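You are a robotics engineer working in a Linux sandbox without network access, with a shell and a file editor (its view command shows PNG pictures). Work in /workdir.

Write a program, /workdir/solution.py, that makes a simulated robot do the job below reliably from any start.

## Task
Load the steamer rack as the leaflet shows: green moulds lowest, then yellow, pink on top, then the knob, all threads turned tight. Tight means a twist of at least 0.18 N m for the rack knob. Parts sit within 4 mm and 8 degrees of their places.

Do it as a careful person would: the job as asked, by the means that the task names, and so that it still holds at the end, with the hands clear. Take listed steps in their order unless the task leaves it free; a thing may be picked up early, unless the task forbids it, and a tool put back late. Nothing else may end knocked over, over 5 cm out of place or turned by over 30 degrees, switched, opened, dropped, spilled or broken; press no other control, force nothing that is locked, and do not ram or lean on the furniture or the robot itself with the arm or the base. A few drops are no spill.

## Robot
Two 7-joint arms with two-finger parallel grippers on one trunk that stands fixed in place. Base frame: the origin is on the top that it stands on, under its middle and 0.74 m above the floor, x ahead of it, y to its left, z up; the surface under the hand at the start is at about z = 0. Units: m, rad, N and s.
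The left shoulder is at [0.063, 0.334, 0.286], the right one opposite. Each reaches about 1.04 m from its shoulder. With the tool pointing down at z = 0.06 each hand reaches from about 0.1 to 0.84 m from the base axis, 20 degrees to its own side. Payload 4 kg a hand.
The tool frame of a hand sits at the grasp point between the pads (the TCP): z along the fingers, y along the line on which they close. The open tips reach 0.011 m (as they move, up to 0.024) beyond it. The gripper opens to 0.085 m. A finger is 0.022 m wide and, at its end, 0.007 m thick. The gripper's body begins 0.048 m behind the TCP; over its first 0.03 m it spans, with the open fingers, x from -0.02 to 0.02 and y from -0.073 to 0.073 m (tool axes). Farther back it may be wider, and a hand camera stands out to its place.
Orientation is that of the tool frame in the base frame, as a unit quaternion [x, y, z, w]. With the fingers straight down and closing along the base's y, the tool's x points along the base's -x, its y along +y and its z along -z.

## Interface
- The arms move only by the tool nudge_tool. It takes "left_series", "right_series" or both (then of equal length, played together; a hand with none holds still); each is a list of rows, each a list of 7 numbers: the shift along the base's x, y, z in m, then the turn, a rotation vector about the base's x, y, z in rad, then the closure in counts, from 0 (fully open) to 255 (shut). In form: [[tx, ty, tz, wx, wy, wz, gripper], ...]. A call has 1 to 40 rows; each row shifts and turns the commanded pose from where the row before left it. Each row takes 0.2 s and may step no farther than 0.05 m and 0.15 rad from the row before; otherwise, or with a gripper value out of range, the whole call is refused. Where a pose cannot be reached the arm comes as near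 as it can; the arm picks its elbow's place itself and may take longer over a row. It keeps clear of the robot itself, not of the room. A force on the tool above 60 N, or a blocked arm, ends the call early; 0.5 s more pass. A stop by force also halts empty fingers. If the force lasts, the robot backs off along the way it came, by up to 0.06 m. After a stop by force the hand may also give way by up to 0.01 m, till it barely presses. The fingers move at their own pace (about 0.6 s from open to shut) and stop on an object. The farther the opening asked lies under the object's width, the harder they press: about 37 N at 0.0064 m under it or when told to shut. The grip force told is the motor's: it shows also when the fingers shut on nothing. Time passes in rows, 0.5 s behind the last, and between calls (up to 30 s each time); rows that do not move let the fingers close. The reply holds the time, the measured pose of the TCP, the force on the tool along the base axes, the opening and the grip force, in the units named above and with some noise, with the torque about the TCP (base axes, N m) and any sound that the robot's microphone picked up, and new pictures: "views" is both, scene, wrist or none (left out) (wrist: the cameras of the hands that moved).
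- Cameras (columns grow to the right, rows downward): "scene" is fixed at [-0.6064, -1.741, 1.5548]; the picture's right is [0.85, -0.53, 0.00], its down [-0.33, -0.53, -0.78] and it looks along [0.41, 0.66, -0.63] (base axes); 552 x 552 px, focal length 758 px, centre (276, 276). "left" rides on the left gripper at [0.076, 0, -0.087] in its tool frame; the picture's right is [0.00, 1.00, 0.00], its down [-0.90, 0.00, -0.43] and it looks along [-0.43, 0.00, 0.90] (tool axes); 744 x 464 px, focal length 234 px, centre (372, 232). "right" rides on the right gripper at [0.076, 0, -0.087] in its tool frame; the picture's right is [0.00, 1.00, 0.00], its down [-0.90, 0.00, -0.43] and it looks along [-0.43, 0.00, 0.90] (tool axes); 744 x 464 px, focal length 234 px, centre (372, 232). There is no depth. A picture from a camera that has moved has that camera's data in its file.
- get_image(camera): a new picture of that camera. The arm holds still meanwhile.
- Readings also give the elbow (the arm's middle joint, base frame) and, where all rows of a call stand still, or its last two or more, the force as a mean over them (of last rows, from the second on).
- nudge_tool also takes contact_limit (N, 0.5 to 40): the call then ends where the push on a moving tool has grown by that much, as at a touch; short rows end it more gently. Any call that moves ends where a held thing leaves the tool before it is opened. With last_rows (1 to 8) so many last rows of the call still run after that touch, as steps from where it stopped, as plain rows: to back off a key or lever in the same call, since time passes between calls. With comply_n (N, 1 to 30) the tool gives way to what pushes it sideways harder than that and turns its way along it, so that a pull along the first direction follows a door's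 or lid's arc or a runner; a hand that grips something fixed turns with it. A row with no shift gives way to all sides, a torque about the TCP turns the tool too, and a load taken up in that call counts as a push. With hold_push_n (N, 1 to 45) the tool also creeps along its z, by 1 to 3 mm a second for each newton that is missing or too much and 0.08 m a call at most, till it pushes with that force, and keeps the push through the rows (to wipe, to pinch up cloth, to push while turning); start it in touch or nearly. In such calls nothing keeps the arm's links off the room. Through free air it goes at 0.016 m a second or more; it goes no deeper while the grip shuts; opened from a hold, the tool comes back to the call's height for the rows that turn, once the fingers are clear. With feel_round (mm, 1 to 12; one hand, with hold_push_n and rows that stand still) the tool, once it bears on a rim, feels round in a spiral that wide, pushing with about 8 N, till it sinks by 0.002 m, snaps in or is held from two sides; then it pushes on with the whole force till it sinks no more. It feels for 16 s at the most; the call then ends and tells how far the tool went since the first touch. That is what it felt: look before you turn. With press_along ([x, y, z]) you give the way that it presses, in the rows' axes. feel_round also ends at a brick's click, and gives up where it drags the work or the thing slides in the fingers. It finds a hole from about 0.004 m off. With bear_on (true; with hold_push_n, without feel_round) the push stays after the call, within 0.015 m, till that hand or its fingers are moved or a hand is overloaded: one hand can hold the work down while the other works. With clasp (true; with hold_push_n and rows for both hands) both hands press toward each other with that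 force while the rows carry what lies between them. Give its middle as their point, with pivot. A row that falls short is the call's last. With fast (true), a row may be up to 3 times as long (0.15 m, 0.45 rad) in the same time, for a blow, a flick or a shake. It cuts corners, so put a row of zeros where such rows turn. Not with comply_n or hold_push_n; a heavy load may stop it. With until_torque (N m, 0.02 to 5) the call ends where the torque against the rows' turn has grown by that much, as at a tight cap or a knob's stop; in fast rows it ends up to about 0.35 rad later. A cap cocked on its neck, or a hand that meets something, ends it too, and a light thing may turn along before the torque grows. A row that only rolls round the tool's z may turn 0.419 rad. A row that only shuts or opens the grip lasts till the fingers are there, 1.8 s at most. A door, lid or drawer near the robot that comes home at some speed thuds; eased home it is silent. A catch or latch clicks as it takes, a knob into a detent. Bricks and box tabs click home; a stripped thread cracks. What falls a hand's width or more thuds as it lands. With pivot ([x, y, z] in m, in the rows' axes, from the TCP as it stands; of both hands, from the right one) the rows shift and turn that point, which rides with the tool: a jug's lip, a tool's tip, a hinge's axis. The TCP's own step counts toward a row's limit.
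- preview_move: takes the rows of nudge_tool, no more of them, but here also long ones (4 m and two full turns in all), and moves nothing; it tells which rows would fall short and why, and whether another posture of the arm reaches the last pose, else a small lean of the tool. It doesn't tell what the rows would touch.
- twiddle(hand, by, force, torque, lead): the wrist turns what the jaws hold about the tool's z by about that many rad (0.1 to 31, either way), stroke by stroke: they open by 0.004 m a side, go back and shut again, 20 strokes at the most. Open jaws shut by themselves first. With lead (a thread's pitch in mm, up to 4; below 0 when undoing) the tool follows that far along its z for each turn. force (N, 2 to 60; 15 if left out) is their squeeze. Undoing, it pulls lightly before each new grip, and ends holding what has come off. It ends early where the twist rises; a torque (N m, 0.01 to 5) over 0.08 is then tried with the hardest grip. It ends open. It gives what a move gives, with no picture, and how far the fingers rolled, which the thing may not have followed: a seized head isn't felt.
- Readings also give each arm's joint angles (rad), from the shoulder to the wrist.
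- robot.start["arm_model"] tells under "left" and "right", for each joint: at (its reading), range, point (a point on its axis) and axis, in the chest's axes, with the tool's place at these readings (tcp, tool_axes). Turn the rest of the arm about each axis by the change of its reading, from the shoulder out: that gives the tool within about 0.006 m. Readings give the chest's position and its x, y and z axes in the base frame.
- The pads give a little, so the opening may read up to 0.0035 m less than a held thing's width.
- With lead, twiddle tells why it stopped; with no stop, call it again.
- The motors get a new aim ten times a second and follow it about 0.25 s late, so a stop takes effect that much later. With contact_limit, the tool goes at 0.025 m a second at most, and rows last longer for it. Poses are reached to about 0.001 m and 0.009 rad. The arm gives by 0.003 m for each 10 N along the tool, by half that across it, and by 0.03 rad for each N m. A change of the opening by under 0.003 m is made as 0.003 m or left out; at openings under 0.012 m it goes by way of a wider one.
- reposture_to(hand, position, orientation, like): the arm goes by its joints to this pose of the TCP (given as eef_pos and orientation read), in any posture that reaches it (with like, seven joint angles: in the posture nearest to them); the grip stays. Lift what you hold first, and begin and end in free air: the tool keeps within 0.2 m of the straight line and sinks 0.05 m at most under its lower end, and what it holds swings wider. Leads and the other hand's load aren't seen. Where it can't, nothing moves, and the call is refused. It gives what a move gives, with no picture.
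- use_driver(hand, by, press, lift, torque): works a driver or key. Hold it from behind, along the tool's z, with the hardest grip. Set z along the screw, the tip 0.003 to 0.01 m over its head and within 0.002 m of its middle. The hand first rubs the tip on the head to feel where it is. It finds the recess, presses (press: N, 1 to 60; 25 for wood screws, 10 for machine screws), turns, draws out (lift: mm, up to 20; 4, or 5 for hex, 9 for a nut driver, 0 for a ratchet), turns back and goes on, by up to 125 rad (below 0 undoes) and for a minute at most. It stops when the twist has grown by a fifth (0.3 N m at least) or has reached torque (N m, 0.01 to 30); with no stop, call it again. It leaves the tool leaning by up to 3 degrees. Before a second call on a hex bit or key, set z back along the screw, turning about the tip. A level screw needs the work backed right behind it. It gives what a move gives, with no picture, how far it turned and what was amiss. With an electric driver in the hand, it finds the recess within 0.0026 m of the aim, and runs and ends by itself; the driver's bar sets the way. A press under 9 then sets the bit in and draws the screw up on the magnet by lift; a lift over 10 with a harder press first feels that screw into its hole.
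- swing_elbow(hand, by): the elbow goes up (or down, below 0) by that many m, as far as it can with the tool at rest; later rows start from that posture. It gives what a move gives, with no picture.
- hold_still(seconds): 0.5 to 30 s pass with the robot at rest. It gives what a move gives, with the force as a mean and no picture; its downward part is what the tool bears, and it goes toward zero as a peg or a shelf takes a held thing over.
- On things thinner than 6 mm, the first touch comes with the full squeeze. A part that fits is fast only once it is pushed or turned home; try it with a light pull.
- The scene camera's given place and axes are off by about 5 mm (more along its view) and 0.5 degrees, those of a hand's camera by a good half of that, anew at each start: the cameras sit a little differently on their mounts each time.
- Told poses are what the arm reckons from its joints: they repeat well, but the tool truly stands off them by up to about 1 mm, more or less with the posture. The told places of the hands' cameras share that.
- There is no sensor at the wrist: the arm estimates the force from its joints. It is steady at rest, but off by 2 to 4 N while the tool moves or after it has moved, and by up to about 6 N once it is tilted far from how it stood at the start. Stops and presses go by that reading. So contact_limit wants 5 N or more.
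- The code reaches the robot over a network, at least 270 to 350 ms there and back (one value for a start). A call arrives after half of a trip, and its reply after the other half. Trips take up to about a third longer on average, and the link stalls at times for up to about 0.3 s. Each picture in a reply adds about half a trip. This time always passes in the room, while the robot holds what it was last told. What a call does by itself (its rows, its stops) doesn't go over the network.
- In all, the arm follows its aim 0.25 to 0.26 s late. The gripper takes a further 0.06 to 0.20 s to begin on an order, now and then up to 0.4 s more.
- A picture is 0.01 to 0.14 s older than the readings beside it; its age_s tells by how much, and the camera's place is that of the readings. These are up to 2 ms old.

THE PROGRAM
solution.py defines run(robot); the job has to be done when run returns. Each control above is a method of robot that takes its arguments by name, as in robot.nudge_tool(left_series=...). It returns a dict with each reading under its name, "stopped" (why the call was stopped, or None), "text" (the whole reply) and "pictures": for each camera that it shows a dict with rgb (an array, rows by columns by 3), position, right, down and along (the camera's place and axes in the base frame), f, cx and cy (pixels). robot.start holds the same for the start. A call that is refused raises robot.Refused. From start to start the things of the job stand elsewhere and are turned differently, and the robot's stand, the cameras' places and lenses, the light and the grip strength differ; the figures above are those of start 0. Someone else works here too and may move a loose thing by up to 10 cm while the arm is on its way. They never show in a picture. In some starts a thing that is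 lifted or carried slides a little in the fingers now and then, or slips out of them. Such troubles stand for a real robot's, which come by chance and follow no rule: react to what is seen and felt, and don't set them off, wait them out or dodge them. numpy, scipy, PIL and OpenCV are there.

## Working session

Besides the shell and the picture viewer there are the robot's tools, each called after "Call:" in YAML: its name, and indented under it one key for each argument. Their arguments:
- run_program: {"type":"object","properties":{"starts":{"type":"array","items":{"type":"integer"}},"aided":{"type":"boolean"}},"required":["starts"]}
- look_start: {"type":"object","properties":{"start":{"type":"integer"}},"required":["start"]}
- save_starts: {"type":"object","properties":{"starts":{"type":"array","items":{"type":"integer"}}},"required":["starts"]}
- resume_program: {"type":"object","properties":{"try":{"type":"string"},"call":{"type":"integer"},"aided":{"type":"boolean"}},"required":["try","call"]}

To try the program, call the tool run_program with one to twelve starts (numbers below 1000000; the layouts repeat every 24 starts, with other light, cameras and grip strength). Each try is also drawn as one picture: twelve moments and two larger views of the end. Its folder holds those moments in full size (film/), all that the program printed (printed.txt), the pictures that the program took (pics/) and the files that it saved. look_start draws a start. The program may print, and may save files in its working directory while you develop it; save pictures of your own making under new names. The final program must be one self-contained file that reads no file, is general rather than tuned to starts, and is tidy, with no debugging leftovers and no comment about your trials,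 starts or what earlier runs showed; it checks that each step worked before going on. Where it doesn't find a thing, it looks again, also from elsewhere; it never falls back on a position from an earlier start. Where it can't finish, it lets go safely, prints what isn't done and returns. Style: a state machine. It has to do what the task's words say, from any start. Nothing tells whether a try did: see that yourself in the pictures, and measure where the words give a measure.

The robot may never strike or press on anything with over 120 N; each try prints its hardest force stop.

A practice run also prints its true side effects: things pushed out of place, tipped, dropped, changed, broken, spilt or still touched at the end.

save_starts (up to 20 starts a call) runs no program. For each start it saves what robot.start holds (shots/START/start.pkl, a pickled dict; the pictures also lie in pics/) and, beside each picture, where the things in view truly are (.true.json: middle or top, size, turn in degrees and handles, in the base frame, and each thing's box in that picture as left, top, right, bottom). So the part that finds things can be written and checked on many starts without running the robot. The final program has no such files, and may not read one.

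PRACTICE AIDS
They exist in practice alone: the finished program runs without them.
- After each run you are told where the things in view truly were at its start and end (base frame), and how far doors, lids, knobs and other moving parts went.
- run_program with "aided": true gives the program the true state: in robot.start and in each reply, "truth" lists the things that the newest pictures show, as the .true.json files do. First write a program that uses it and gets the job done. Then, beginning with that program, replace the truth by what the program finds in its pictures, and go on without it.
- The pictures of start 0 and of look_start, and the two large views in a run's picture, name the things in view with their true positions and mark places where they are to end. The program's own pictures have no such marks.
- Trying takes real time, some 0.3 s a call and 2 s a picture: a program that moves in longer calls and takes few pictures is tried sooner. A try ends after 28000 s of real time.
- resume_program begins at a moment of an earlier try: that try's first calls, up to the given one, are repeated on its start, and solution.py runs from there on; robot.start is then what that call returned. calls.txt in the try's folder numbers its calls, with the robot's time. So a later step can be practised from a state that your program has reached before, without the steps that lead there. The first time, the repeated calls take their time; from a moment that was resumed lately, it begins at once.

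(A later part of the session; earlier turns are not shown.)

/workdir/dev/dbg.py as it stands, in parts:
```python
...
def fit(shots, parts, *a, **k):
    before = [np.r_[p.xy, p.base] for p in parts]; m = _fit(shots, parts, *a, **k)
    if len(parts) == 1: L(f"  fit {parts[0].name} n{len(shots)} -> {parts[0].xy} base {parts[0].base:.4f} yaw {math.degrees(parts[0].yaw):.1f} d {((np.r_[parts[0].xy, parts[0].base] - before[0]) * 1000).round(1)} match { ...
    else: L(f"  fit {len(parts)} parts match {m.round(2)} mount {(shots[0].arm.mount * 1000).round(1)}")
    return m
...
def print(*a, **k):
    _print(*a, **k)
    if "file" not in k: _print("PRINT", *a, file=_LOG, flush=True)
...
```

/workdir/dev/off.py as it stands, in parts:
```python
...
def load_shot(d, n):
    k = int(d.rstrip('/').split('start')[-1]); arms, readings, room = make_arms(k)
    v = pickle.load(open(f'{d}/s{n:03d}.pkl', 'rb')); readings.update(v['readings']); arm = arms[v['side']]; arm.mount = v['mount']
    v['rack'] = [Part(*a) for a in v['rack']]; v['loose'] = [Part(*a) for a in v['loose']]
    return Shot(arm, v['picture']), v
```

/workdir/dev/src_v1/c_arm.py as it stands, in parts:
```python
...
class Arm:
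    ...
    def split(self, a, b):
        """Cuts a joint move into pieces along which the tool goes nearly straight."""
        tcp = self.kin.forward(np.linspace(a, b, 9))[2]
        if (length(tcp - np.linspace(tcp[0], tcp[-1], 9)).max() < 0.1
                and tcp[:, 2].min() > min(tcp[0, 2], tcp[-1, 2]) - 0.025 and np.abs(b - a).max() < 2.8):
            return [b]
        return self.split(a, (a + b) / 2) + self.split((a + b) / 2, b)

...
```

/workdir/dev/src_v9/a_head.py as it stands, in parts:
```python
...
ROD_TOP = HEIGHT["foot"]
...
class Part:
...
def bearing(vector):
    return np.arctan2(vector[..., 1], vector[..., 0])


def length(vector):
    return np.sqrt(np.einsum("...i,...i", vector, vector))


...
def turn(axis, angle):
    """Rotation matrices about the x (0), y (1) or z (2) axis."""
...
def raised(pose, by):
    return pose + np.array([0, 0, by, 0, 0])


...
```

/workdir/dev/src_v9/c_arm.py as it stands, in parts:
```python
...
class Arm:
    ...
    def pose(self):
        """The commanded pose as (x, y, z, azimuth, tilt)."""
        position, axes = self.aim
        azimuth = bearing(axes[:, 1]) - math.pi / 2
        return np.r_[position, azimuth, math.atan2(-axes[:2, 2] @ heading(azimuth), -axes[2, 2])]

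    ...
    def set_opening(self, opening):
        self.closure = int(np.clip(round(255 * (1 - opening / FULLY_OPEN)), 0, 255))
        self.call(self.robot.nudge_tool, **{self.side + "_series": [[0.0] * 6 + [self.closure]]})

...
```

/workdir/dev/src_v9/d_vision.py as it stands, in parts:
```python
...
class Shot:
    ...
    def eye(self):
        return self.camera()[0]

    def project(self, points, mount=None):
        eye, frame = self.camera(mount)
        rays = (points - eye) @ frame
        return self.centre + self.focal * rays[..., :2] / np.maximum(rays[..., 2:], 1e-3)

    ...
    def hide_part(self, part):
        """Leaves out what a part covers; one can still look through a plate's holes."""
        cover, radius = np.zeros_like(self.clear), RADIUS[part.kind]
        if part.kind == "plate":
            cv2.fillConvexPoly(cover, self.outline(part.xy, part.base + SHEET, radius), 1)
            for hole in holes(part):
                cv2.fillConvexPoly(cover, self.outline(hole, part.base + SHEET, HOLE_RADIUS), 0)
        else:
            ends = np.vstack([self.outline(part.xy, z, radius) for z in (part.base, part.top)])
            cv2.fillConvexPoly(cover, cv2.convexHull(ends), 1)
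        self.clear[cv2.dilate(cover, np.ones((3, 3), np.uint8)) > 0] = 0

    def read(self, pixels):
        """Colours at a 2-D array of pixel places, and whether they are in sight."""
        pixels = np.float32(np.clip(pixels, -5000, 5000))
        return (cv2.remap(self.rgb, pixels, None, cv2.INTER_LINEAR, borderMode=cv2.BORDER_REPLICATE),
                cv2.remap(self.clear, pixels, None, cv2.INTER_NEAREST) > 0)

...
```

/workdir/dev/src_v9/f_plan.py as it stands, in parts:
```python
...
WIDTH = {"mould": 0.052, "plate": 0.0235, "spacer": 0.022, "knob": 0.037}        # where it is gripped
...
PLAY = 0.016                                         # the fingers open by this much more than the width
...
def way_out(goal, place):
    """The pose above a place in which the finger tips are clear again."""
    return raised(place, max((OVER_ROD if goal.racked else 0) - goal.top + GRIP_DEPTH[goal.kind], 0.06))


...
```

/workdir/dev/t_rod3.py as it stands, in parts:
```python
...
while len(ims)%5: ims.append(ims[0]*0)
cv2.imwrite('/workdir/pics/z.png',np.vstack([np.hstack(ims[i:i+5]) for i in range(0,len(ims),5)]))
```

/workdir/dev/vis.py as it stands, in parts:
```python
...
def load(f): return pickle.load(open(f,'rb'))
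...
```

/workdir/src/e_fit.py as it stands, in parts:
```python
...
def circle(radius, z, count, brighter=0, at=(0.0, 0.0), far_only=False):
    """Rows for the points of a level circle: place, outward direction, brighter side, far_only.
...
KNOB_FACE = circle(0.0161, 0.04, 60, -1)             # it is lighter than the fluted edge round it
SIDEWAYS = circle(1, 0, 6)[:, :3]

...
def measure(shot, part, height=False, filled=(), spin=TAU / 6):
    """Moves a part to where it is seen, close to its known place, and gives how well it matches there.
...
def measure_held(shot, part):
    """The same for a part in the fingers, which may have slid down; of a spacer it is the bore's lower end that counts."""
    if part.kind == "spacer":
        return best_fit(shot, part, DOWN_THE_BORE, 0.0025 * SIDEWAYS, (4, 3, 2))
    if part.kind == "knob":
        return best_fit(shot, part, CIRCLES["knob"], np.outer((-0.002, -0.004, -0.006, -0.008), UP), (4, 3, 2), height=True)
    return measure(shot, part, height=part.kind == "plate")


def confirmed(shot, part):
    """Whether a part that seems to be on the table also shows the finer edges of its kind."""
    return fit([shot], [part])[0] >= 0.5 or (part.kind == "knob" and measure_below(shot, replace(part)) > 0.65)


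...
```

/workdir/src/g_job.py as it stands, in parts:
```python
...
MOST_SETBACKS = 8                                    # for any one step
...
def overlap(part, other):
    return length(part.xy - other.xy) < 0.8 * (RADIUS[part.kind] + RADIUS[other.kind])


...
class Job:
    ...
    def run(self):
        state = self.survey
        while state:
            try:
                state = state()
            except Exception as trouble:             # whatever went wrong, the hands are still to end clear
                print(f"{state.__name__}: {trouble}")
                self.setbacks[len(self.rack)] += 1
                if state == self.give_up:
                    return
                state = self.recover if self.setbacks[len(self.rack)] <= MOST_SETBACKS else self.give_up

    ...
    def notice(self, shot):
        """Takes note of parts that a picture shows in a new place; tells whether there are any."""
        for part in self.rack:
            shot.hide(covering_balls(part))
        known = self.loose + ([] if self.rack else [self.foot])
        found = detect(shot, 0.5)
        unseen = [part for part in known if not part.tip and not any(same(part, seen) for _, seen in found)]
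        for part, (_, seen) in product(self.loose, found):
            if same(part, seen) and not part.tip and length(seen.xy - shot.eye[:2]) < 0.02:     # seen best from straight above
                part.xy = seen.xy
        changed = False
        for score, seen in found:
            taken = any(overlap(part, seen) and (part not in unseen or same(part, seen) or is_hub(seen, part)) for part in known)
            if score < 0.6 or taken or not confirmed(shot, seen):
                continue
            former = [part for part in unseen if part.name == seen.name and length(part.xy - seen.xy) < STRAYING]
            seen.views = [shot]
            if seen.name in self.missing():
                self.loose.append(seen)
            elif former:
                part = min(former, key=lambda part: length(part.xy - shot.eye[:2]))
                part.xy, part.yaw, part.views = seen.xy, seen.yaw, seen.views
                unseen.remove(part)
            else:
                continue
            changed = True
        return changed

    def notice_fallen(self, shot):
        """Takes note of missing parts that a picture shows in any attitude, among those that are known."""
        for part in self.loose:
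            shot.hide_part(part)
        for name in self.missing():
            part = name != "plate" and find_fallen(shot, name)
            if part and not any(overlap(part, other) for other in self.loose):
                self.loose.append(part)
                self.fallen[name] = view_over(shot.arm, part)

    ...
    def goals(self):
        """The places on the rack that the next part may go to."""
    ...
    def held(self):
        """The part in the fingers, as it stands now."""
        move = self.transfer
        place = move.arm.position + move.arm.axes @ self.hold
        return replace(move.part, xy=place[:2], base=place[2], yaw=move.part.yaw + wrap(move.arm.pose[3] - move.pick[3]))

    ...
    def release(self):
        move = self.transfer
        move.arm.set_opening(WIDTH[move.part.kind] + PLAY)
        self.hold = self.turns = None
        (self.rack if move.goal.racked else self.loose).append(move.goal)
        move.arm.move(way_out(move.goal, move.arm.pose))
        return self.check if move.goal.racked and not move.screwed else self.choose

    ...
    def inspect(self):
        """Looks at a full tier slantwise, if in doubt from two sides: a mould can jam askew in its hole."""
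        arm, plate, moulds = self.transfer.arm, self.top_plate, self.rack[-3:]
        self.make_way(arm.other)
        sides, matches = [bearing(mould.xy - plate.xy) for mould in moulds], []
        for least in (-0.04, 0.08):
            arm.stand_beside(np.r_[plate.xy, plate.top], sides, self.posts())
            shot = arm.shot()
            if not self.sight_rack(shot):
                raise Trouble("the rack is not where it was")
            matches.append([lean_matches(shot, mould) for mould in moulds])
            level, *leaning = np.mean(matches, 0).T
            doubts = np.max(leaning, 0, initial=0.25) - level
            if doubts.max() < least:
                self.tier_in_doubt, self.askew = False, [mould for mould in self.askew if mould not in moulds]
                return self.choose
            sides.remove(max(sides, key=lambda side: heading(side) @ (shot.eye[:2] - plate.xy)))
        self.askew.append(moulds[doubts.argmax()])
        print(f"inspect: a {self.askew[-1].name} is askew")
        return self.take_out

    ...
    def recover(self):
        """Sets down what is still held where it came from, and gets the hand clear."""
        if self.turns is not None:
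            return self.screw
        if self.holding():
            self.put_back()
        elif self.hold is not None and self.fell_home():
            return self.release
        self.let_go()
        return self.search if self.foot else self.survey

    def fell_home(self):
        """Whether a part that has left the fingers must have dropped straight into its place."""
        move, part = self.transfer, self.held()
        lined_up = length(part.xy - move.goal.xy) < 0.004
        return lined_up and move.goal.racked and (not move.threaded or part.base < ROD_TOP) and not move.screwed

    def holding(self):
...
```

```bash
cd /workdir; export OMP_NUM_THREADS=1; cat > dev/t_held0.py <<'EOF'
exec(open('/workdir/dev/off.py').read())
import re
num=r'[-+]?\d*\.?\d+(?:e[-+]?\d+)?'
out=[]
for d in sorted(sum((glob.glob(f'/workdir/runs/{r}_start*') for r in sys.argv[1:]),[])):
    L=open(d+'/log.txt').read().split('\n'); prev=''
    for i,l in enumerate(L):
        if l.startswith('== '):
            if l.startswith('== align') and prev=='carry':
                n=int(L[i+1].split()[2][1:]); f=next((x for x in L[i+1:i+5] if x.startswith('  fit')),'')
                if 'mould' in f:
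                    a=[float(x) for x in re.findall(num,f.split('->')[1])]; est=np.array(a[:3]); prior=est-np.array(a[4:7])/1e3
                    try: shot,v=load_shot(d,n)
                    except FileNotFoundError: continue
                    if not v['truth'] or v['move']['goal'][2]<.012: continue
                    ms=[t for t in v['truth'] if t['name'].endswith('mould')]
                    if not ms: continue
                    m=min(ms,key=lambda t:length(np.array(t['centre'])-prior-(0,0,.017)))
                    if length(np.array(m['centre'])-prior-(0,0,.017))>.02: continue
                    plate=[p for p in v['rack'] if p.kind=='plate'][-1]
                    pt=[t for t in v['truth'] if t['name'].endswith('plate') and abs(t['centre'][2]-plate.base-.01)<.004 and length(plate.xy-t['centre'][:2])<.01]
                    pf=[x for x in L[i+1:i+8] if x.startswith('  fit plate')]
                    if not pt or len(pf)<2: continue
                    pe=np.array([float(x) for x in re.findall(num,pf[1].split('->')[1])[:2]])
                    true=np.r_[np.array(m['centre'][:2])+pe-pt[0]['centre'][:2],m['centre'][2]-.017]
                    out.append((d,n,prior,true,m['tilt'],f.split()[1]))
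            prev=l.split()[1]
pickle.dump(out,open('/workdir/dev/heldset.pkl','wb')); print(len(out))
EOF
python3 dev/t_held0.py 036 037 039 041 042
cat > dev/t_held1.py <<'EOF'
exec(open('/workdir/dev/off.py').read())
S=pickle.load(open('/workdir/dev/heldset.pkl','rb')); R=[]
for d,n,prior,true,tilt,col in S:
    shot,v=load_shot(d,n); az=bearing(prior[:2]-shot.eye[:2]); F=turn(2,az); r=[]
    r.append((prior-true)@F)
    for h in (False,True):
        p=Part('mould',prior[:2].copy(),prior[2]); m=measure(shot,p,height=h); r.append((np.r_[p.xy,p.base]-true)@F)
    R.append((d[-12:],n,tilt,col,round(math.degrees(shot.arm.pose[4])),np.array(r)*1e3,m))
E=np.array([r[5] for r in R])
for k,nm in enumerate(('prior','xy fit','xyz fit')):
    print(nm,'mean',E[:,k].mean(0).round(2),'sd',E[:,k].std(0).round(2),'lateral pct',np.percentile(length(E[:,k,:2]),[50,90,97,100]).round(1),'z pct',np.percentile(E[:,k,2],[0,3,50,97,100]).round(1))
for r in sorted(R,key=lambda r:-max(length(r[5][1,:2]),abs(r[5][0,2])))[:22]: print(r[:5],*r[5].round(1),round(r[6],2))
pickle.dump(R,open('/tmp/R.pkl','wb'))
EOF
python3 dev/t_held1.py
```

```text
Traceback (most recent call last):
  File "/workdir/dev/t_held0.py", line 10, in <module>
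    n=int(L[i+1].split()[2][1:]); f=next((x for x in L[i+1:i+5] if x.startswith('  fit')),'')
ValueError: invalid literal for int() with base 10: ''
Traceback (most recent call last):
  File "/workdir/dev/t_held1.py", line 2, in <module>
    S=pickle.load(open('/workdir/dev/heldset.pkl','rb')); R=[]
                  ~~~~^^^^^^^^^^^^^^^^^^^^^^^^^^^^^^^^^
FileNotFoundError: [Errno 2] No such file or directory: '/workdir/dev/heldset.pkl'
```

```bash
cd /workdir; export OMP_NUM_THREADS=1; sed -i "s/if l.startswith('== align') and prev=='carry':/if l.startswith('== align') and prev=='carry' and 'shot' in L[i+1]:/" dev/t_held0.py; python3 dev/t_held0.py 036 037 039 041 042; python3 dev/t_held1.py
```

```text
425
prior mean [-0.1   0.24 -0.5 ] sd [0.86 1.21 1.35] lateral pct [1.2 2.3 3.  3.9] z pct [-11.9  -3.2  -0.4   1.5   5.5]
xy fit mean [ 0.07  0.2  -0.5 ] sd [0.91 0.74 1.35] lateral pct [0.9 1.7 2.4 4.8] z pct [-11.9  -3.2  -0.4   1.5   5.5]
xyz fit mean [-1.55  0.18  1.88] sd [2.14 0.75 2.91] lateral pct [1.4 5.2 6.6 8.4] z pct [-3.4 -2.6  1.5  8.1 10.6]
('042_start225', 31, 6, 'green', 0) [  1.4   0.9 -11.9] [ -0.1  -0.1 -11.9] [1.2 0.5 0.8] 0.44
('042_start225', 42, 0, 'yellow', 0) [0.3 0.7 5.5] [-2.4  1.8  5.5] [-1.   0.8  0.3] 0.52
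('/036_start54', 13, 1, 'green', 0) [-0.2  0.5  5.2] [-1.8 -0.1  5.2] [-0.8  0.6  1.7] 0.61
('042_start212', 47, 19, 'yellow', 0) [ 3.   0.4 -5.2] [ 1.8 -1.  -5.2] [-3.3  0.6  1.8] 0.59
('039_start207', 33, 0, 'yellow', 0) [-0.4 -1.2  5.2] [-3.7 -0.8  5.2] [-0.6 -0.9  1.3] 0.77
('042_start225', 16, 0, 'green', 0) [-1.5  1.5  4. ] [-4.6  1.3  4. ] [-2.4  1.   1.2] 0.57
('039_start209', 51, 1, 'pink', 0) [-1.3 -1.9 -4.5] [-0.8 -0.3 -4.5] [-2.8  0.1  2.6] 0.69
('/037_start73', 27, 0, 'yellow', 0) [-0.9 -1.3 -4.2] [ 0.5  0.6 -4.2] [-2.7 -1.2  3.4] 0.71
('039_start211', 43, 0, 'pink', 0) [-0.5  0.7  4.2] [-1.2  0.1  4.2] [ 1.  -0.2 -2.2] 0.66
('042_start219', 62, 0, 'pink', 0) [-2.6  1.7 -0.5] [-3.1  2.6 -0.5] [-4.1  2.   1.5] 0.54
('039_start208', 32, 0, 'yellow', 0) [-0.8  0.5 -4. ] [ 0.6 -0.3 -4. ] [-2.1 -0.3 -0.2] 0.59
('039_start209', 19, 1, 'green', 0) [-0.8  1.4  4. ] [-2.9  0.9  4. ] [-2.9  0.9  3.9] 0.62
('041_start222', 45, 1, 'yellow', 0) [-0.4 -0.9 -4. ] [ 1.6 -1.  -4. ] [-6.7 -0.5  7.7] 0.62
('/037_start95', 29, 0, 'yellow', 0) [-1.4  1.6 -3.9] [ 0.5  0.4 -3.9] [-7.1  0.9  6.3] 0.4
('/037_start82', 45, 0, 'pink', 0) [0.9 1.  3.8] [-1.6  0.5  3.8] [-0.9  0.3  2.6] 0.62
('041_start222', 17, 0, 'green', 0) [ 0.7 -0.3  0.8] [-3.5 -0.6  0.8] [-4.5 -0.8  5. ] 0.38
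('/037_start74', 30, 0, 'yellow', 0) [-0.1 -0.6 -3.5] [-0.6 -1.6 -3.5] [-5.4  0.4  5.6] 0.67
('/037_start74', 52, 0, 'pink', 0) [-0.8 -0.7 -3.5] [ 0.8  0.4 -3.5] [-1.2  1.  -0.6] 0.55
('039_start202', 32, 0, 'yellow', 0) [-1.2  0.1 -3.4] [ 0.6 -0.4 -3.4] [-5.4 -0.7  5. ] 0.45
('042_start225', 49, 0, 'yellow', 0) [-0.8  2.6 -3.4] [ 0.9  2.2 -3.4] [-2.4  2.1  3.2] 0.6
('/037_start82', 33, 0, 'yellow', 0) [ 0.4  1.1 -3.3] [ 2.3  0.  -3.3] [-0.7 -0.5  1. ] 0.7
('/036_start78', 37, 0, 'yellow', 0) [ 0.6 -1.7 -3.2] [ 2.4 -0.8 -3.2] [-4.6 -1.1  5.5] 0.43
```

```bash
cd /workdir; export OMP_NUM_THREADS=1; cat > dev/t_held2.py <<'EOF'
exec(open('/workdir/dev/off.py').read())
S=pickle.load(open('/workdir/dev/heldset.pkl','rb'))
def rows(ro,ri,lim):
    near=circle(ro,.034,72,-1); far=circle(ri,.034,72,1)
    return np.vstack([near[near[:,3]>lim],far[far[:,3]<-lim]])
V={'a':(rows(.0256,.0245,.4),(9,5,3,2)),'b':(rows(.0256,.0245,.2),(9,5,3,2)),'c':(rows(.0256,.0245,.4),(12,7,4,3,2))}
R=[]
for d,n,prior,true,tilt,col in S:
    if tilt>3: continue
    shot,v=load_shot(d,n); az=bearing(prior[:2]-shot.eye[:2]); F=turn(2,az); r=[(prior-true)@F]; M=[]
    for rw,w in V.values():
        p=Part('mould',prior[:2].copy(),prior[2],az+math.pi); M.append(fit([shot],[p],w,True,circles={'mould':rw})[0]); r.append((np.r_[p.xy,p.base]-true)@F)
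    R.append((d[-12:],n,tilt,col,np.array(r)*1e3,np.array(M)))
E=np.array([r[4] for r in R])
for k,nm in enumerate(('prior',*V)):
    print(nm,'mean',E[:,k].mean(0).round(2),'sd',E[:,k].std(0).round(2),'lateral pct',np.percentile(length(E[:,k,:2]),[50,90,97,100]).round(1),'z pct',np.percentile(E[:,k,2],[0,3,50,97,100]).round(1))
print('match',np.percentile([r[5] for r in R],[0,5,50],axis=0).T)
for c in ('green','yellow','pink'): print(c,np.mean([r[4][1] for r in R if r[3]==c],0))
for r in sorted(R,key=lambda r:-max(length(r[4][1,:2]),abs(r[4][0,2])))[:16]: print(r[:4],*r[4].round(1),r[5].round(2))
EOF
python3 dev/t_held2.py
```

```text
prior mean [-0.11  0.24 -0.46] sd [0.85 1.21 1.22] lateral pct [1.2 2.3 3.  3.9] z pct [-4.5 -3.1 -0.4  1.5  5.5]
a mean [-0.3   0.19  0.62] sd [2.24 0.74 3.94] lateral pct [1.3 3.9 6.2 8.7] z pct [-10.3  -7.7   1.1   8.1  10.8]
b mean [-0.34  0.19  0.74] sd [2.21 0.72 3.88] lateral pct [1.3 3.7 6.2 8.7] z pct [-10.6  -7.4   1.1   8.1  11. ]
c mean [-0.25  0.18  0.39] sd [2.76 0.75 4.73] lateral pct [1.5 5.5 6.4 8.6] z pct [-14.3  -9.5   1.1   8.4  10.9]
match [[0.204 0.377 0.585]
 [0.279 0.375 0.582]
 [0.25  0.39  0.577]]
green [0.162 0.194 0.174]
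yellow [-0.808  0.186  0.954]
pink [-0.244  0.183  0.753]
('/037_start79', 16, 0, 'green') [-1.5  0.6 -0.4] [-8.5  1.6 10.6] [-8.5  1.6 10.6] [-8.5  1.4 10.5] [0.29 0.29 0.25]
('039_start202', 32, 0, 'yellow') [-1.2  0.1 -3.4] [-7.4 -0.9  8.2] [-7.4 -0.9  8.2] [-7.4 -1.   8.3] [0.53 0.53 0.49]
('041_start217', 67, 0, 'pink') [ 0.5 -2.7 -1.2] [-6.6 -1.2 10.8] [-6.7 -1.3 11. ] [-6.6 -1.3 10.9] [0.56 0.54 0.53]
('041_start222', 42, 1, 'yellow') [-1.3  0.1 -1.5] [-6.6 -0.9  7.2] [-6.6 -0.9  7.2] [-6.7 -0.9  7.4] [0.41 0.41 0.43]
('/036_start30', 33, 0, 'yellow') [-0.6 -0.3 -1.4] [-6.6 -0.6  8.4] [-6.5 -0.7  8.2] [-6.6 -0.7  8.3] [0.57 0.63 0.57]
('039_start203', 61, 0, 'pink') [-0.3 -2.9 -0.1] [-6.4 -1.   9.9] [-6.4 -1.   9.9] [-6.1 -1.2  9.5] [0.46 0.46 0.44]
('041_start220', 39, 0, 'yellow') [ 0.9  0.9 -1.8] [-6.5 -0.3  8.7] [-6.5 -0.3  8.7] [-6.5 -0.4  8.8] [0.53 0.53 0.55]
('/037_start79', 38, 0, 'yellow') [-0.5  0.8 -0.5] [-6.3  1.1  7.7] [-6.3  1.1  7.7] [-6.8  0.8  8.2] [0.5  0.5  0.46]
('041_start221', 42, 1, 'yellow') [-0.  -1.2  0.2] [-6.4 -0.3  8.7] [-6.4 -0.3  8.7] [-6.3 -0.4  8.5] [0.52 0.52 0.54]
('041_start214', 43, 0, 'yellow') [-0.9  1.  -1.1] [-6.4  0.1  7.9] [-6.4  0.1  7.9] [-6.3  0.2  7.7] [0.6  0.6  0.52]
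('/037_start95', 32, 0, 'yellow') [-0.8  2.  -1. ] [-6.4  0.2  6.1] [-6.4  0.   6.2] [-6.3  0.   6. ] [0.55 0.51 0.58]
('041_start215', 41, 0, 'yellow') [-0.3  1.8 -0.5] [-6.2  0.7  7.2] [-6.2  0.7  7.2] [-6.4  0.6  7.4] [0.52 0.52 0.56]
('039_start207', 47, 0, 'pink') [-0.5 -2.7 -1.4] [-6.2 -0.8  6.6] [-6.2 -0.8  6.6] [-6.2 -0.8  6.7] [0.65 0.65 0.63]
('/036_start78', 37, 0, 'yellow') [ 0.6 -1.7 -3.2] [-6.1 -1.   8. ] [-6.1 -1.   8. ] [-6.1 -0.9  8. ] [0.47 0.47 0.47]
('041_start222', 45, 1, 'yellow') [-0.4 -0.9 -4. ] [-6.1 -0.6  7.7] [-6.1 -0.6  7.7] [-6.3 -0.6  8. ] [0.55 0.55 0.45]
('/037_start76', 48, 0, 'pink') [-1.5 -1.8 -0.2] [-6.  -1.4  7.9] [-6.  -1.4  7.9] [-6.2 -1.4  8.1] [0.37 0.37 0.43]
```

```bash
cd /workdir; export OMP_NUM_THREADS=1; cat > dev/t_held3.py <<'EOF'
exec(open('/workdir/dev/off.py').read())
S=pickle.load(open('/workdir/dev/heldset.pkl','rb')); want=[a.split('/') for a in sys.argv[1:]]; ims=[]
for d,n,prior,true,tilt,col in S:
    if [d.split('/')[-1].replace('_start','s'),str(n)] not in want: continue
    shot,v=load_shot(d,n); p=shot.project(true+(0,0,.03)); im=np.asarray(v['picture']['rgb'])[...,::-1]; Z=2.5
    c=cv2.getRectSubPix(im,(151,151),(float(p[0]),float(p[1]))); c=cv2.resize(c,None,fx=Z,fy=Z,interpolation=cv2.INTER_CUBIC)
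    for q in (shot.project(circle(.025,.034,24)[:,:3]+true)-p+75.5)*Z: cv2.circle(c,(int(q[0]),int(q[1])),1,(0,0,255),-1)
    cv2.putText(c,d[-12:]+f'/{n}',(3,14),0,.5,(255,255,0)); ims.append(c)
while len(ims)%4: ims.append(ims[0]*0)
cv2.imwrite('/workdir/pics/z.png',np.vstack([np.hstack(ims[i:i+4]) for i in range(0,len(ims),4)]))
EOF
rm -f pics/z.png; python3 dev/t_held3.py 037s79/16 039s202/32 041s217/67 041s222/42 042s225/16 039s207/33 039s203/61 039s209/19
```

```text
(no output)
```

View /workdir/pics/z.png

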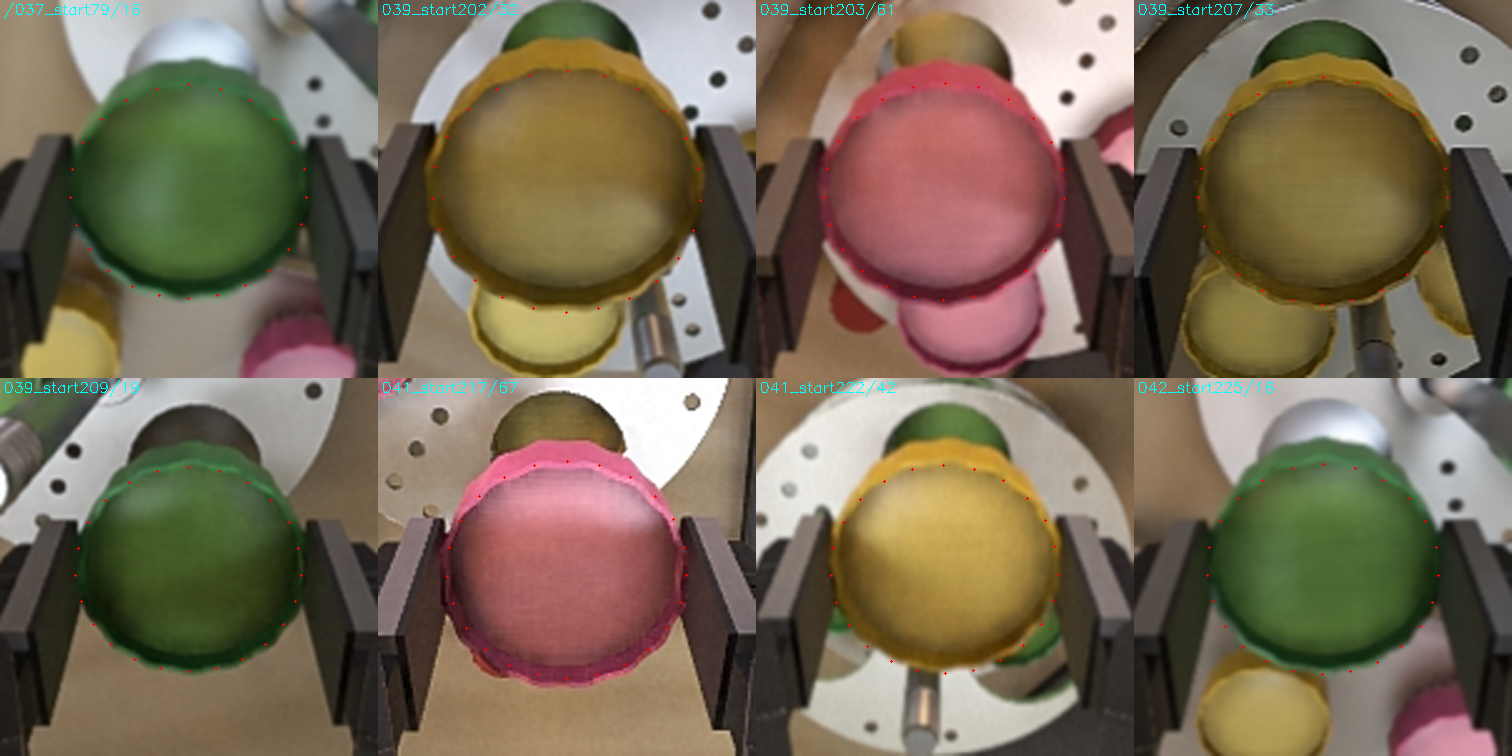

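```bash
cd /workdir; export OMP_NUM_THREADS=1; python3 - <<'EOF'
s=open('dev/t_held2.py').read()
a=s.index('def rows'); b=s.index('R=[]')
s=s[:a]+'''def rows(r,zb,lim):
    near=circle(r,zb,72); far=circle(r,.034,72)
    return np.vstack([near[near[:,3]>lim],far[far[:,3]<-lim]])
V={'a':(rows(.0256,.019,.3),(9,5,3,2)),'b':(rows(.0256,.019,0),(9,5,3,2)),'c':(rows(.0256,.019,0),(6,4,3,3))}
'''+s[b:]
open('dev/t_held4.py','w').write(s)
EOF
python3 dev/t_held4.py
```

```text
prior mean [-0.11  0.24 -0.46] sd [0.85 1.21 1.22] lateral pct [1.2 2.3 3.  3.9] z pct [-4.5 -3.1 -0.4  1.5  5.5]
a mean [-0.49  0.18 -0.23] sd [0.81 0.67 1.66] lateral pct [0.9 1.9 2.3 3.5] z pct [-6.1 -2.9 -0.5  3.3  6.4]
b mean [-0.53  0.17 -0.11] sd [0.81 0.66 1.67] lateral pct [0.9 1.9 2.4 3.5] z pct [-5.4 -2.7 -0.4  3.5  6.3]
c mean [-0.51  0.17 -0.14] sd [0.78 0.66 1.56] lateral pct [0.9 1.9 2.3 3.5] z pct [-5.2 -2.7 -0.4  3.   5.8]
match [[0.327 0.5   0.702]
 [0.356 0.492 0.678]
 [0.407 0.567 0.75 ]]
green [-0.294  0.164 -0.487]
yellow [-0.561  0.182 -0.351]
pink [-0.659  0.2    0.244]
('042_start225', 42, 0, 'yellow') [0.3 0.7 5.5] [-0.4  0.1 -0.9] [-0.4  0.1 -1.1] [-1.  0.  2.] [0.59 0.6  0.41]
('/036_start54', 13, 1, 'green') [-0.2  0.5  5.2] [ 0.   0.7 -1. ] [-0.   0.5 -0.7] [-0.   0.2  0.8] [0.63 0.6  0.7 ]
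('039_start207', 33, 0, 'yellow') [-0.4 -1.2  5.2] [-0.4 -0.2 -0.2] [-0.5 -0.2  0.1] [-0.5 -0.3 -0. ] [0.75 0.77 0.8 ]
('039_start209', 51, 1, 'pink') [-1.3 -1.9 -4.5] [-1.1 -0.  -0.7] [-1.2 -0.  -0.5] [-1.2  0.  -0.6] [0.79 0.66 0.84]
('/037_start73', 27, 0, 'yellow') [-0.9 -1.3 -4.2] [-0.5 -0.8 -1.7] [-0.5 -0.8 -1.7] [-0.5 -0.9 -1.6] [0.79 0.79 0.75]
('039_start211', 43, 0, 'pink') [-0.5  0.7  4.2] [ 0.7 -0.2 -3.2] [ 0.7 -0.2 -3. ] [ 0.6 -0.3 -2.7] [0.69 0.65 0.68]
('039_start208', 32, 0, 'yellow') [-0.8  0.5 -4. ] [-1.2 -0.3 -2.1] [-1.2 -0.3 -2.1] [-1.2 -0.2 -2.2] [0.65 0.64 0.78]
('039_start209', 19, 1, 'green') [-0.8  1.4  4. ] [-1.   0.9  0.3] [-1.1  0.9  0.6] [-1.1  0.9  0.6] [0.82 0.75 0.82]
('041_start222', 45, 1, 'yellow') [-0.4 -0.9 -4. ] [-0.5 -0.8 -1.4] [-0.4 -0.7 -1.5] [-0.4 -0.8 -1.7] [0.79 0.76 0.8 ]
('042_start225', 16, 0, 'green') [-1.5  1.5  4. ] [-0.4  1.  -2.3] [-0.5  1.  -2.2] [-0.9  0.6 -1. ] [0.76 0.7  0.56]
('/037_start95', 29, 0, 'yellow') [-1.4  1.6 -3.9] [-1.1  0.6 -1.4] [-1.1  0.7 -1.6] [-1.2  0.7 -1.3] [0.6  0.61 0.76]
('/037_start82', 45, 0, 'pink') [0.9 1.  3.8] [ 0.1 -0.5  1.6] [-0.  -0.4  1.7] [-0.  -0.5  1.8] [0.88 0.77 0.85]
('042_start219', 62, 0, 'pink') [-2.6  1.7 -0.5] [-3.   1.9 -0.5] [-2.9  2.  -0.8] [-2.9  2.  -0.7] [0.7  0.73 0.74]
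('/037_start74', 30, 0, 'yellow') [-0.1 -0.6 -3.5] [ 0.3  0.5 -2.6] [ 0.2  0.4 -2.4] [ 0.1  0.5 -2.3] [0.83 0.76 0.84]
('/037_start74', 52, 0, 'pink') [-0.8 -0.7 -3.5] [-0.8  0.6 -2. ] [-0.7  0.5 -2.3] [-0.8  0.6 -2. ] [0.84 0.8  0.8 ]
('039_start202', 32, 0, 'yellow') [-1.2  0.1 -3.4] [-1.8 -0.8  0.3] [-1.9 -0.5  0.7] [-1.9 -0.6  0.3] [0.72 0.67 0.69]
```

```bash
cd /workdir; export OMP_NUM_THREADS=1; cat > dev/t_held5.py <<'EOF'
exec(open('/workdir/dev/off.py').read())
S=pickle.load(open('/workdir/dev/heldset.pkl','rb'))
def rows(r,zb,zt=.034):
    return np.vstack([circle(r,zb,72)[np.r_[:18,54:72]],circle(r,zt,72)[18:54]])
def run(rw,shrink):
    def f(shot,p):
        z=p.base; m=fit([shot],[p],(9,5,3,3),True,circles={'mould':rw})[0]
        if shrink:
            p.base=(p.base+z)/2 if abs(p.base-z)<shrink else p.base; m=fit([shot],[p],(3,3),circles={'mould':rw})[0]
        return m
    return f
V={'a':run(rows(.0256,.019),0),'b':run(rows(.0256,.020),0),'c':run(rows(.0256,.020),.003),'d':run(rows(.0256,.021),0)}
R=[]
for d,n,prior,true,tilt,col in S:
    if tilt>3: continue
    shot,v=load_shot(d,n); az=bearing(prior[:2]-shot.eye[:2]); F=turn(2,az); r=[(prior-true)@F]; M=[]
    for f in V.values():
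        p=Part('mould',prior[:2].copy(),prior[2],az+math.pi); M.append(f(shot,p)); r.append((np.r_[p.xy,p.base]-true)@F)
    R.append((d[-12:],n,tilt,col,np.array(r)*1e3,np.array(M)))
E=np.array([r[4] for r in R])
for k,nm in enumerate(('prior',*V)):
    print(nm,'mean',E[:,k].mean(0).round(2),'sd',E[:,k].std(0).round(2),'lateral pct',np.percentile(length(E[:,k,:2]),[50,90,97,100]).round(1),'z pct',np.percentile(E[:,k,2],[0,3,50,97,100]).round(1))
print('match',np.percentile([r[5] for r in R],[0,5,50],axis=0).T)
for r in sorted(R,key=lambda r:-abs(r[4][1,2]))[:8]: print(r[:4],*r[4].round(1),r[5].round(2))
EOF
python3 dev/t_held5.py
```

```text
prior mean [-0.11  0.24 -0.46] sd [0.85 1.21 1.22] lateral pct [1.2 2.3 3.  3.9] z pct [-4.5 -3.1 -0.4  1.5  5.5]
a mean [-0.54  0.19 -0.08] sd [0.81 0.67 1.65] lateral pct [0.9 1.9 2.4 3.4] z pct [-5.5 -2.7 -0.3  3.4  6.3]
b mean [-0.67  0.18  0.03] sd [0.75 0.66 1.54] lateral pct [1.  1.9 2.3 3.7] z pct [-5.8 -2.8 -0.2  3.   5.6]
c mean [-0.62  0.18 -0.14] sd [0.74 0.66 1.34] lateral pct [0.9 1.9 2.3 3.7] z pct [-5.8 -2.5 -0.2  3.   5.6]
d mean [-0.8   0.18  0.11] sd [0.73 0.66 1.43] lateral pct [1.1 1.9 2.4 3.9] z pct [-6.2 -2.7  0.   2.7  5.6]
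match [[0.456 0.571 0.754]
 [0.475 0.583 0.759]
 [0.441 0.567 0.746]
 [0.424 0.579 0.759]]
('/036_start78', 17, 0, 'green') [-1.4  0.3 -0.2] [-2.4  0.2  6.3] [-2.2  0.2  5.6] [-2.3  0.3  5.6] [-2.1  0.1  4.9] [0.62 0.62 0.68 0.6 ]
('039_start202', 17, 0, 'green') [ 0.6  0.3 -0.1] [-1.6  0.   6. ] [-1.4 -0.   5.5] [-1.4  0.2  5.5] [-1.3 -0.1  5.6] [0.57 0.6  0.61 0.55]
('041_start217', 11, 0, 'green') [-0.7 -0.2  0. ] [-2.1  0.4  5.9] [-2.2  0.4  4.9] [-2.1  0.4  4.9] [-2.1  0.4  3.9] [0.67 0.67 0.69 0.64]
('041_start213', 27, 0, 'green') [-0.9  0.5 -0.7] [ 1.3  1.4 -5.5] [ 1.3  1.3 -5.8] [ 1.3  1.3 -5.8] [ 1.4  1.2 -6.2] [0.66 0.69 0.58 0.62]
('/037_start89', 46, 0, 'pink') [ 1.4 -0.8  1.3] [-2.6 -0.3  4.9] [-2.6 -0.4  5.1] [-2.6 -0.4  5.1] [-2.4 -0.5  4.3] [0.6  0.67 0.56 0.66]
('039_start207', 27, 0, 'yellow') [-0.3  2.7  1.2] [-2.2  0.3  4.8] [-2.1  0.2  4.5] [-2.1  0.1  4.5] [-2.   0.1  3.6] [0.66 0.64 0.67 0.65]
('042_start219', 59, 0, 'pink') [-0.9  0.1 -2.1] [-3.1  0.9  4.4] [-0.6  0.7 -0. ] [-0.1  0.8 -1.1] [-0.9  0.6  0.6] [0.46 0.72 0.63 0.74]
('039_start207', 12, 0, 'green') [ 0.3 -1.4 -0.4] [-1.4 -0.6  4.4] [-1.3 -0.6  3.9] [-1.3 -0.6  3.9] [-1.1 -0.5  3.4] [0.52 0.6  0.67 0.66]
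```

```bash
cd /workdir; export OMP_NUM_THREADS=1; cat > dev/sub.py <<'EOF'
def sub(p, pairs):
    s=open(p).read()
    for a,b in pairs:
        assert s.count(a)==1,(p,a,s.count(a)); s=s.replace(a,b)
    open(p,'w').write(s)
EOF
python3 - <<'EOF'
exec(open('dev/sub.py').read())
sub('src/e_fit.py',[
('''SIDEWAYS = ''','''MOULD_OUTLINE = np.vstack([circle(0.0256, 0.019, 72)[:36], circle(0.0256, 0.034, 72)[36:]])     # seen from its +y side
SIDEWAYS = '''),
('''    return measure(shot, part, height=part.kind == "plate")
''','''    if part.kind == "plate":
        return measure(shot, part, height=True)
    seen = replace(part, yaw=bearing(shot.eye[:2] - part.xy) - math.pi / 2)
    match = fit([shot], [seen], (9, 5, 3, 3), height=True, circles={"mould": MOULD_OUTLINE})[0]
    part.xy, part.base = seen.xy, (part.base + seen.base) / 2      # its fluted outline gives the height only roughly
    return match
''')])
sub('src/g_job.py',[
('''self.setbacks[len(self.rack)] <= MOST_SETBACKS else self.give_up''','''self.setbacks[len(self.rack)] <= MOST_SETBACKS + 2 else self.give_up'''),
('''        return self.search if self.foot else self.survey
''','''        if self.setbacks[len(self.rack)] > MOST_SETBACKS:
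            return self.give_up
        return self.search if self.foot else self.survey
'''),
('''            if score < 0.6 or taken or not confirmed(shot, seen):''','''            if score < 0.6 or taken or (self.rack and overlap(self.foot, seen)) or not confirmed(shot, seen):'''),
('''for other in self.loose):
                self.loose.append(part)
                self.fallen''','''for other in (self.foot, *self.loose)):
                self.loose.append(part)
                self.fallen'''),
('''        """Whether a part that has left the fingers must have dropped straight into its place."""
        move, part = self.transfer, self.held()
        lined_up = length(part.xy - move.goal.xy) < 0.004
        return lined_up and move.goal.racked and (not move.threaded or part.base < ROD_TOP) and not move.screwed
''','''        """Whether a part that has left the fingers is likely to have dropped into a place on the rack."""
        move, part = self.transfer, self.held()
        if part.kind == "mould":
            move.goal = min(self.goals(), key=lambda goal: length(goal.xy - part.xy))
            return length(part.xy - move.goal.xy) < 0.015
        return move.threaded and not move.screwed and part.base < ROD_TOP and length(part.xy - move.goal.xy) < 0.004
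'''),
('''        move.arm.set_opening(WIDTH[move.part.kind] + PLAY)
        self.hold = self.turns = None
        (self.rack if move.goal.racked else self.loose).append(move.goal)
        move.arm.move(way_out(move.goal, move.arm.pose))
''','''        clear = way_out(move.goal, raised(move.arm.pose, move.goal.base - self.held().base))
        move.arm.set_opening(WIDTH[move.part.kind] + PLAY)
        self.hold = self.turns = None
        (self.rack if move.goal.racked else self.loose).append(move.goal)
        move.arm.move(clear)
'''),
('''(-0.04, 0.08)''','''(-0.04, 0.03)'''),
])
EOF
cat > dev/t_held6.py <<'EOF'
exec(open('/workdir/dev/off.py').read())
S=pickle.load(open('/workdir/dev/heldset.pkl','rb')); E=[]
for d,n,prior,true,tilt,col in S:
    if tilt>3: continue
    shot,v=load_shot(d,n); p=Part('mould',prior[:2].copy(),prior[2]); m=measure_held(shot,p); E.append((*(np.r_[p.xy,p.base]-true)*1e3,m))
E=np.array(E); print(np.percentile(length(E[:,:2]),[50,90,97,100]),np.percentile(E[:,2],[0,3,50,97,100]),E[:,2].std(),E[:,3].min())
EOF
python3 dev/t_held6.py; sed -n 562,596p runs/042_start224/log.txt | sed -E 's/M \[[^]]*\] //; s/q \[[^]]*\] //' | cut -c1-250
```

```text
[0.894 1.948 2.351 3.428] [-3.113 -2.391 -0.324  2.031  3.089] 1.1104233255744376 0.45614035087719296
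COCK th 18 up 7.3 s 1.0 [8, 0, 0]
  #250 t585.3 r 1 {} pos [ 0.4521 -0.0086  0.2093] F [-0.7, -0.5, 0.0] open 0.068 grip 0.2 stop None 
== check (rack 9)
  #251 shot s043 right
    truth near rack: [('yelmo', [0.366, 0.022, 0.082], -25.0, 0), ('yelmo', [0.446, -0.009, 0.1], -52.0, 0), ('racsp', [0.403, -0.005, 0.067], 92.0, 0), ('stepl', [0.403, -0.005, 0.09], -67.0, 0)]
  fit plate n1 -> [ 0.4039 -0.0044] base 0.0800 yaw -1.8 d [-0.9  0.5  0. ] match [0.82]
  fit plate n1 -> [ 0.4039 -0.0044] base 0.0800 yaw 23.0 d [ 0. -0.  0.] match [0.64]
  disc plate (array([-0.9,  0.5]), 24.8)
  #252 t588.3 r 7 {} pos [0.4863 0.0094 0.2323] F [-1.1, 0.5, 0.2] open 0.068 grip 0.1 stop None 
  #253 t590.6 r other {'by': 0.08048010571261344} pos [0.4864 0.0092 0.2324] F [-0.3, 0.5, 0.0] open 0.068 grip 0.1 stop None 
  #254 t592.4 r 5 {} pos [0.5125 0.0214 0.2558] F [-0.5, -0.8, -1.1] open 0.068 grip 0.1 stop None 
  #255 shot s044 right
    truth near rack: [('yelmo', [0.366, 0.022, 0.082], -25.0, 0), ('yelmo', [0.446, -0.009, 0.1], -52.0, 0), ('racsp', [0.403, -0.005, 0.067], 92.0, 0), ('stepl', [0.403, -0.005, 0.09], -67.0, 0)]
  fit plate n1 -> [ 0.4037 -0.005 ] base 0.0800 yaw 30.2 d [-0.2 -0.6  0. ] match [0.83]
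  fit plate n1 -> [ 0.4036 -0.0051] base 0.0800 yaw 22.9 d [-0.1 -0.1  0. ] match [0.65]
  disc plate (array([-0.3, -0.7]), -0.1)
  #256 t595.8 r 9 {} pos [ 0.4818 -0.0051  0.2556] F [-0.6, -0.1, -0.4] open 0.068 grip 0.0 stop None 
  #257 t598.0 r other {'by': -0.07161565068269493} pos [ 0.4814 -0.0049  0.2554] F [-0.5, 0.0, 0.1] open 0.068 grip 0.1 stop None 
  #258 t600.3 r 7 {} pos [ 0.4569 -0.0261  0.2552] F [-0.6, 0.3, -0.2] open 0.068 grip 0.1 stop None 
  #259 t602.1 r other {'by': -0.06622364312793216} pos [ 0.4568 -0.0258  0.2556] F [-0.9, 0.0, 0.2] open 0.068 grip 0.1 stop None 
  #260 t604.8 r 9 {} pos [ 0.4258 -0.0515  0.2556] F [-0.4, 0.1, -0.6] open 0.068 grip 0.0 stop None 
  #261 shot s045 right
    truth near rack: [('yelmo', [0.366, 0.022, 0.082], -25.0, 0), ('yelmo', [0.446, -0.009, 0.1], -52.0, 0), ('racsp', [0.403, -0.005, 0.067], 92.0, 0), ('stepl', [0.403, -0.005, 0.09], -67.0, 0)]
  fit plate n1 -> [ 0.4037 -0.0042] base 0.0800 yaw 24.0 d [0.1 0.9 0. ] match [0.88]
  fit plate n1 -> [ 0.4037 -0.0043] base 0.0800 yaw 23.0 d [ 0. -0.  0.] match [0.7]
  disc plate (array([0.2, 0.8]), 0.1)
!!  check Trouble('the yellow mould is not seen in its place')
PRINT check: the yellow mould is not seen in its place
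== recover (rack 8)
  #262 t606.4 r 1 {} pos [ 0.426  -0.0516  0.2555] F [-0.5, 0.1, -0.7] open 0.068 grip 0.0 stop None 
== search (rack 8)
  #263 shot s046 right
    truth near rack: [('yelmo', [0.366, 0.022, 0.082], -25.0, 0), ('yelmo', [0.446, -0.009, 0.1], -52.0, 0), ('racsp', [0.403, -0.005, 0.067], 92.0, 0), ('stepl', [0.403, -0.005, 0.09], -67.0, 0)]
  FALLEN yellow mould None
  #264 t639.4 r other {'by': 0.10571739445317885} pos [ 0.4259 -0.0513  0.2557] F [-0.2, 0.0, 0.3] open 0.068 grip 0.1 stop None 
```

```bash
cd /workdir; ls runs/042_start212 | grep -v "^s[0-9]"; head -12 runs/042_start212/calls.txt | cut -c1-260; grep -l leant runs/036_start30/* 2>/dev/null; grep -h leant runs/036_start30/log.txt | head -2 | cut -c1-600; df -h /workdir | tail -1
```

```text
calls.txt
film
film.png
log.txt
pics
printed.txt
solution.py
1 2.3 s swing_elbow
2 5.0 s nudge_tool
3 6.9 s swing_elbow
4 9.0 s nudge_tool
5 12.0 s nudge_tool
6 13.6 s swing_elbow
7 15.9 s nudge_tool
8 16.4 s get_image
9 24.7 s nudge_tool
10 28.9 s nudge_tool
11 29.2 s get_image
12 34.7 s nudge_tool
runs/036_start30/log.txt
runs/036_start30/s048.pkl
runs/036_start30/s049.pkl
runs/036_start30/s050.pkl
runs/036_start30/s051.pkl
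runs/036_start30/s052.pkl
runs/036_start30/s053.pkl
runs/036_start30/s054.pkl
runs/036_start30/s055.pkl
runs/036_start30/s056.pkl
runs/036_start30/s057.pkl
runs/036_start30/s058.pkl
runs/036_start30/s059.pkl
runs/036_start30/s060.pkl
runs/036_start30/s061.pkl
runs/036_start30/s062.pkl
runs/036_start30/s063.pkl
runs/036_start30/s064.pkl
runs/036_start30/s065.pkl
runs/036_start30/s066.pkl
runs/036_start30/s067.pkl
runs/036_start30/s068.pkl
runs/036_start30/s069.pkl
runs/036_start30/s070.pkl
runs/036_start30/s071.pkl
runs/036_start30/s072.pkl
runs/036_start30/s073.pkl
runs/036_start30/s074.pkl
runs/036_start30/s075.pkl
runs/036_start30/s076.pkl
runs/036_start30/s077.pkl
  #291 t971.6 r 22 {} pos [ 0.1302 -0.6081  0.2161] F [-0.3, 1.7, -0.9] M [-0.34, 0.32, 0.07] open 0.0689 grip 0.1 q [-0.12  0.66  1.87  2.14 -0.65  1.3   2.66] stop None ['the right upper arm leant on something, up to 21 N']
  #292 t977.9 l 1 {} pos [0.3395 0.2899 0.2163] F [1.8, -0.7, -1.2] M [0.05, 0.13, 0.23] open 0.0376 grip 0.1 q [ 0.    0.06 -0.15  2.12  0.01  0.96 -1.48] stop None ['the right upper arm leant on something, up to 23 N']
/dev/vda        252G   12G   70G  15% /
```

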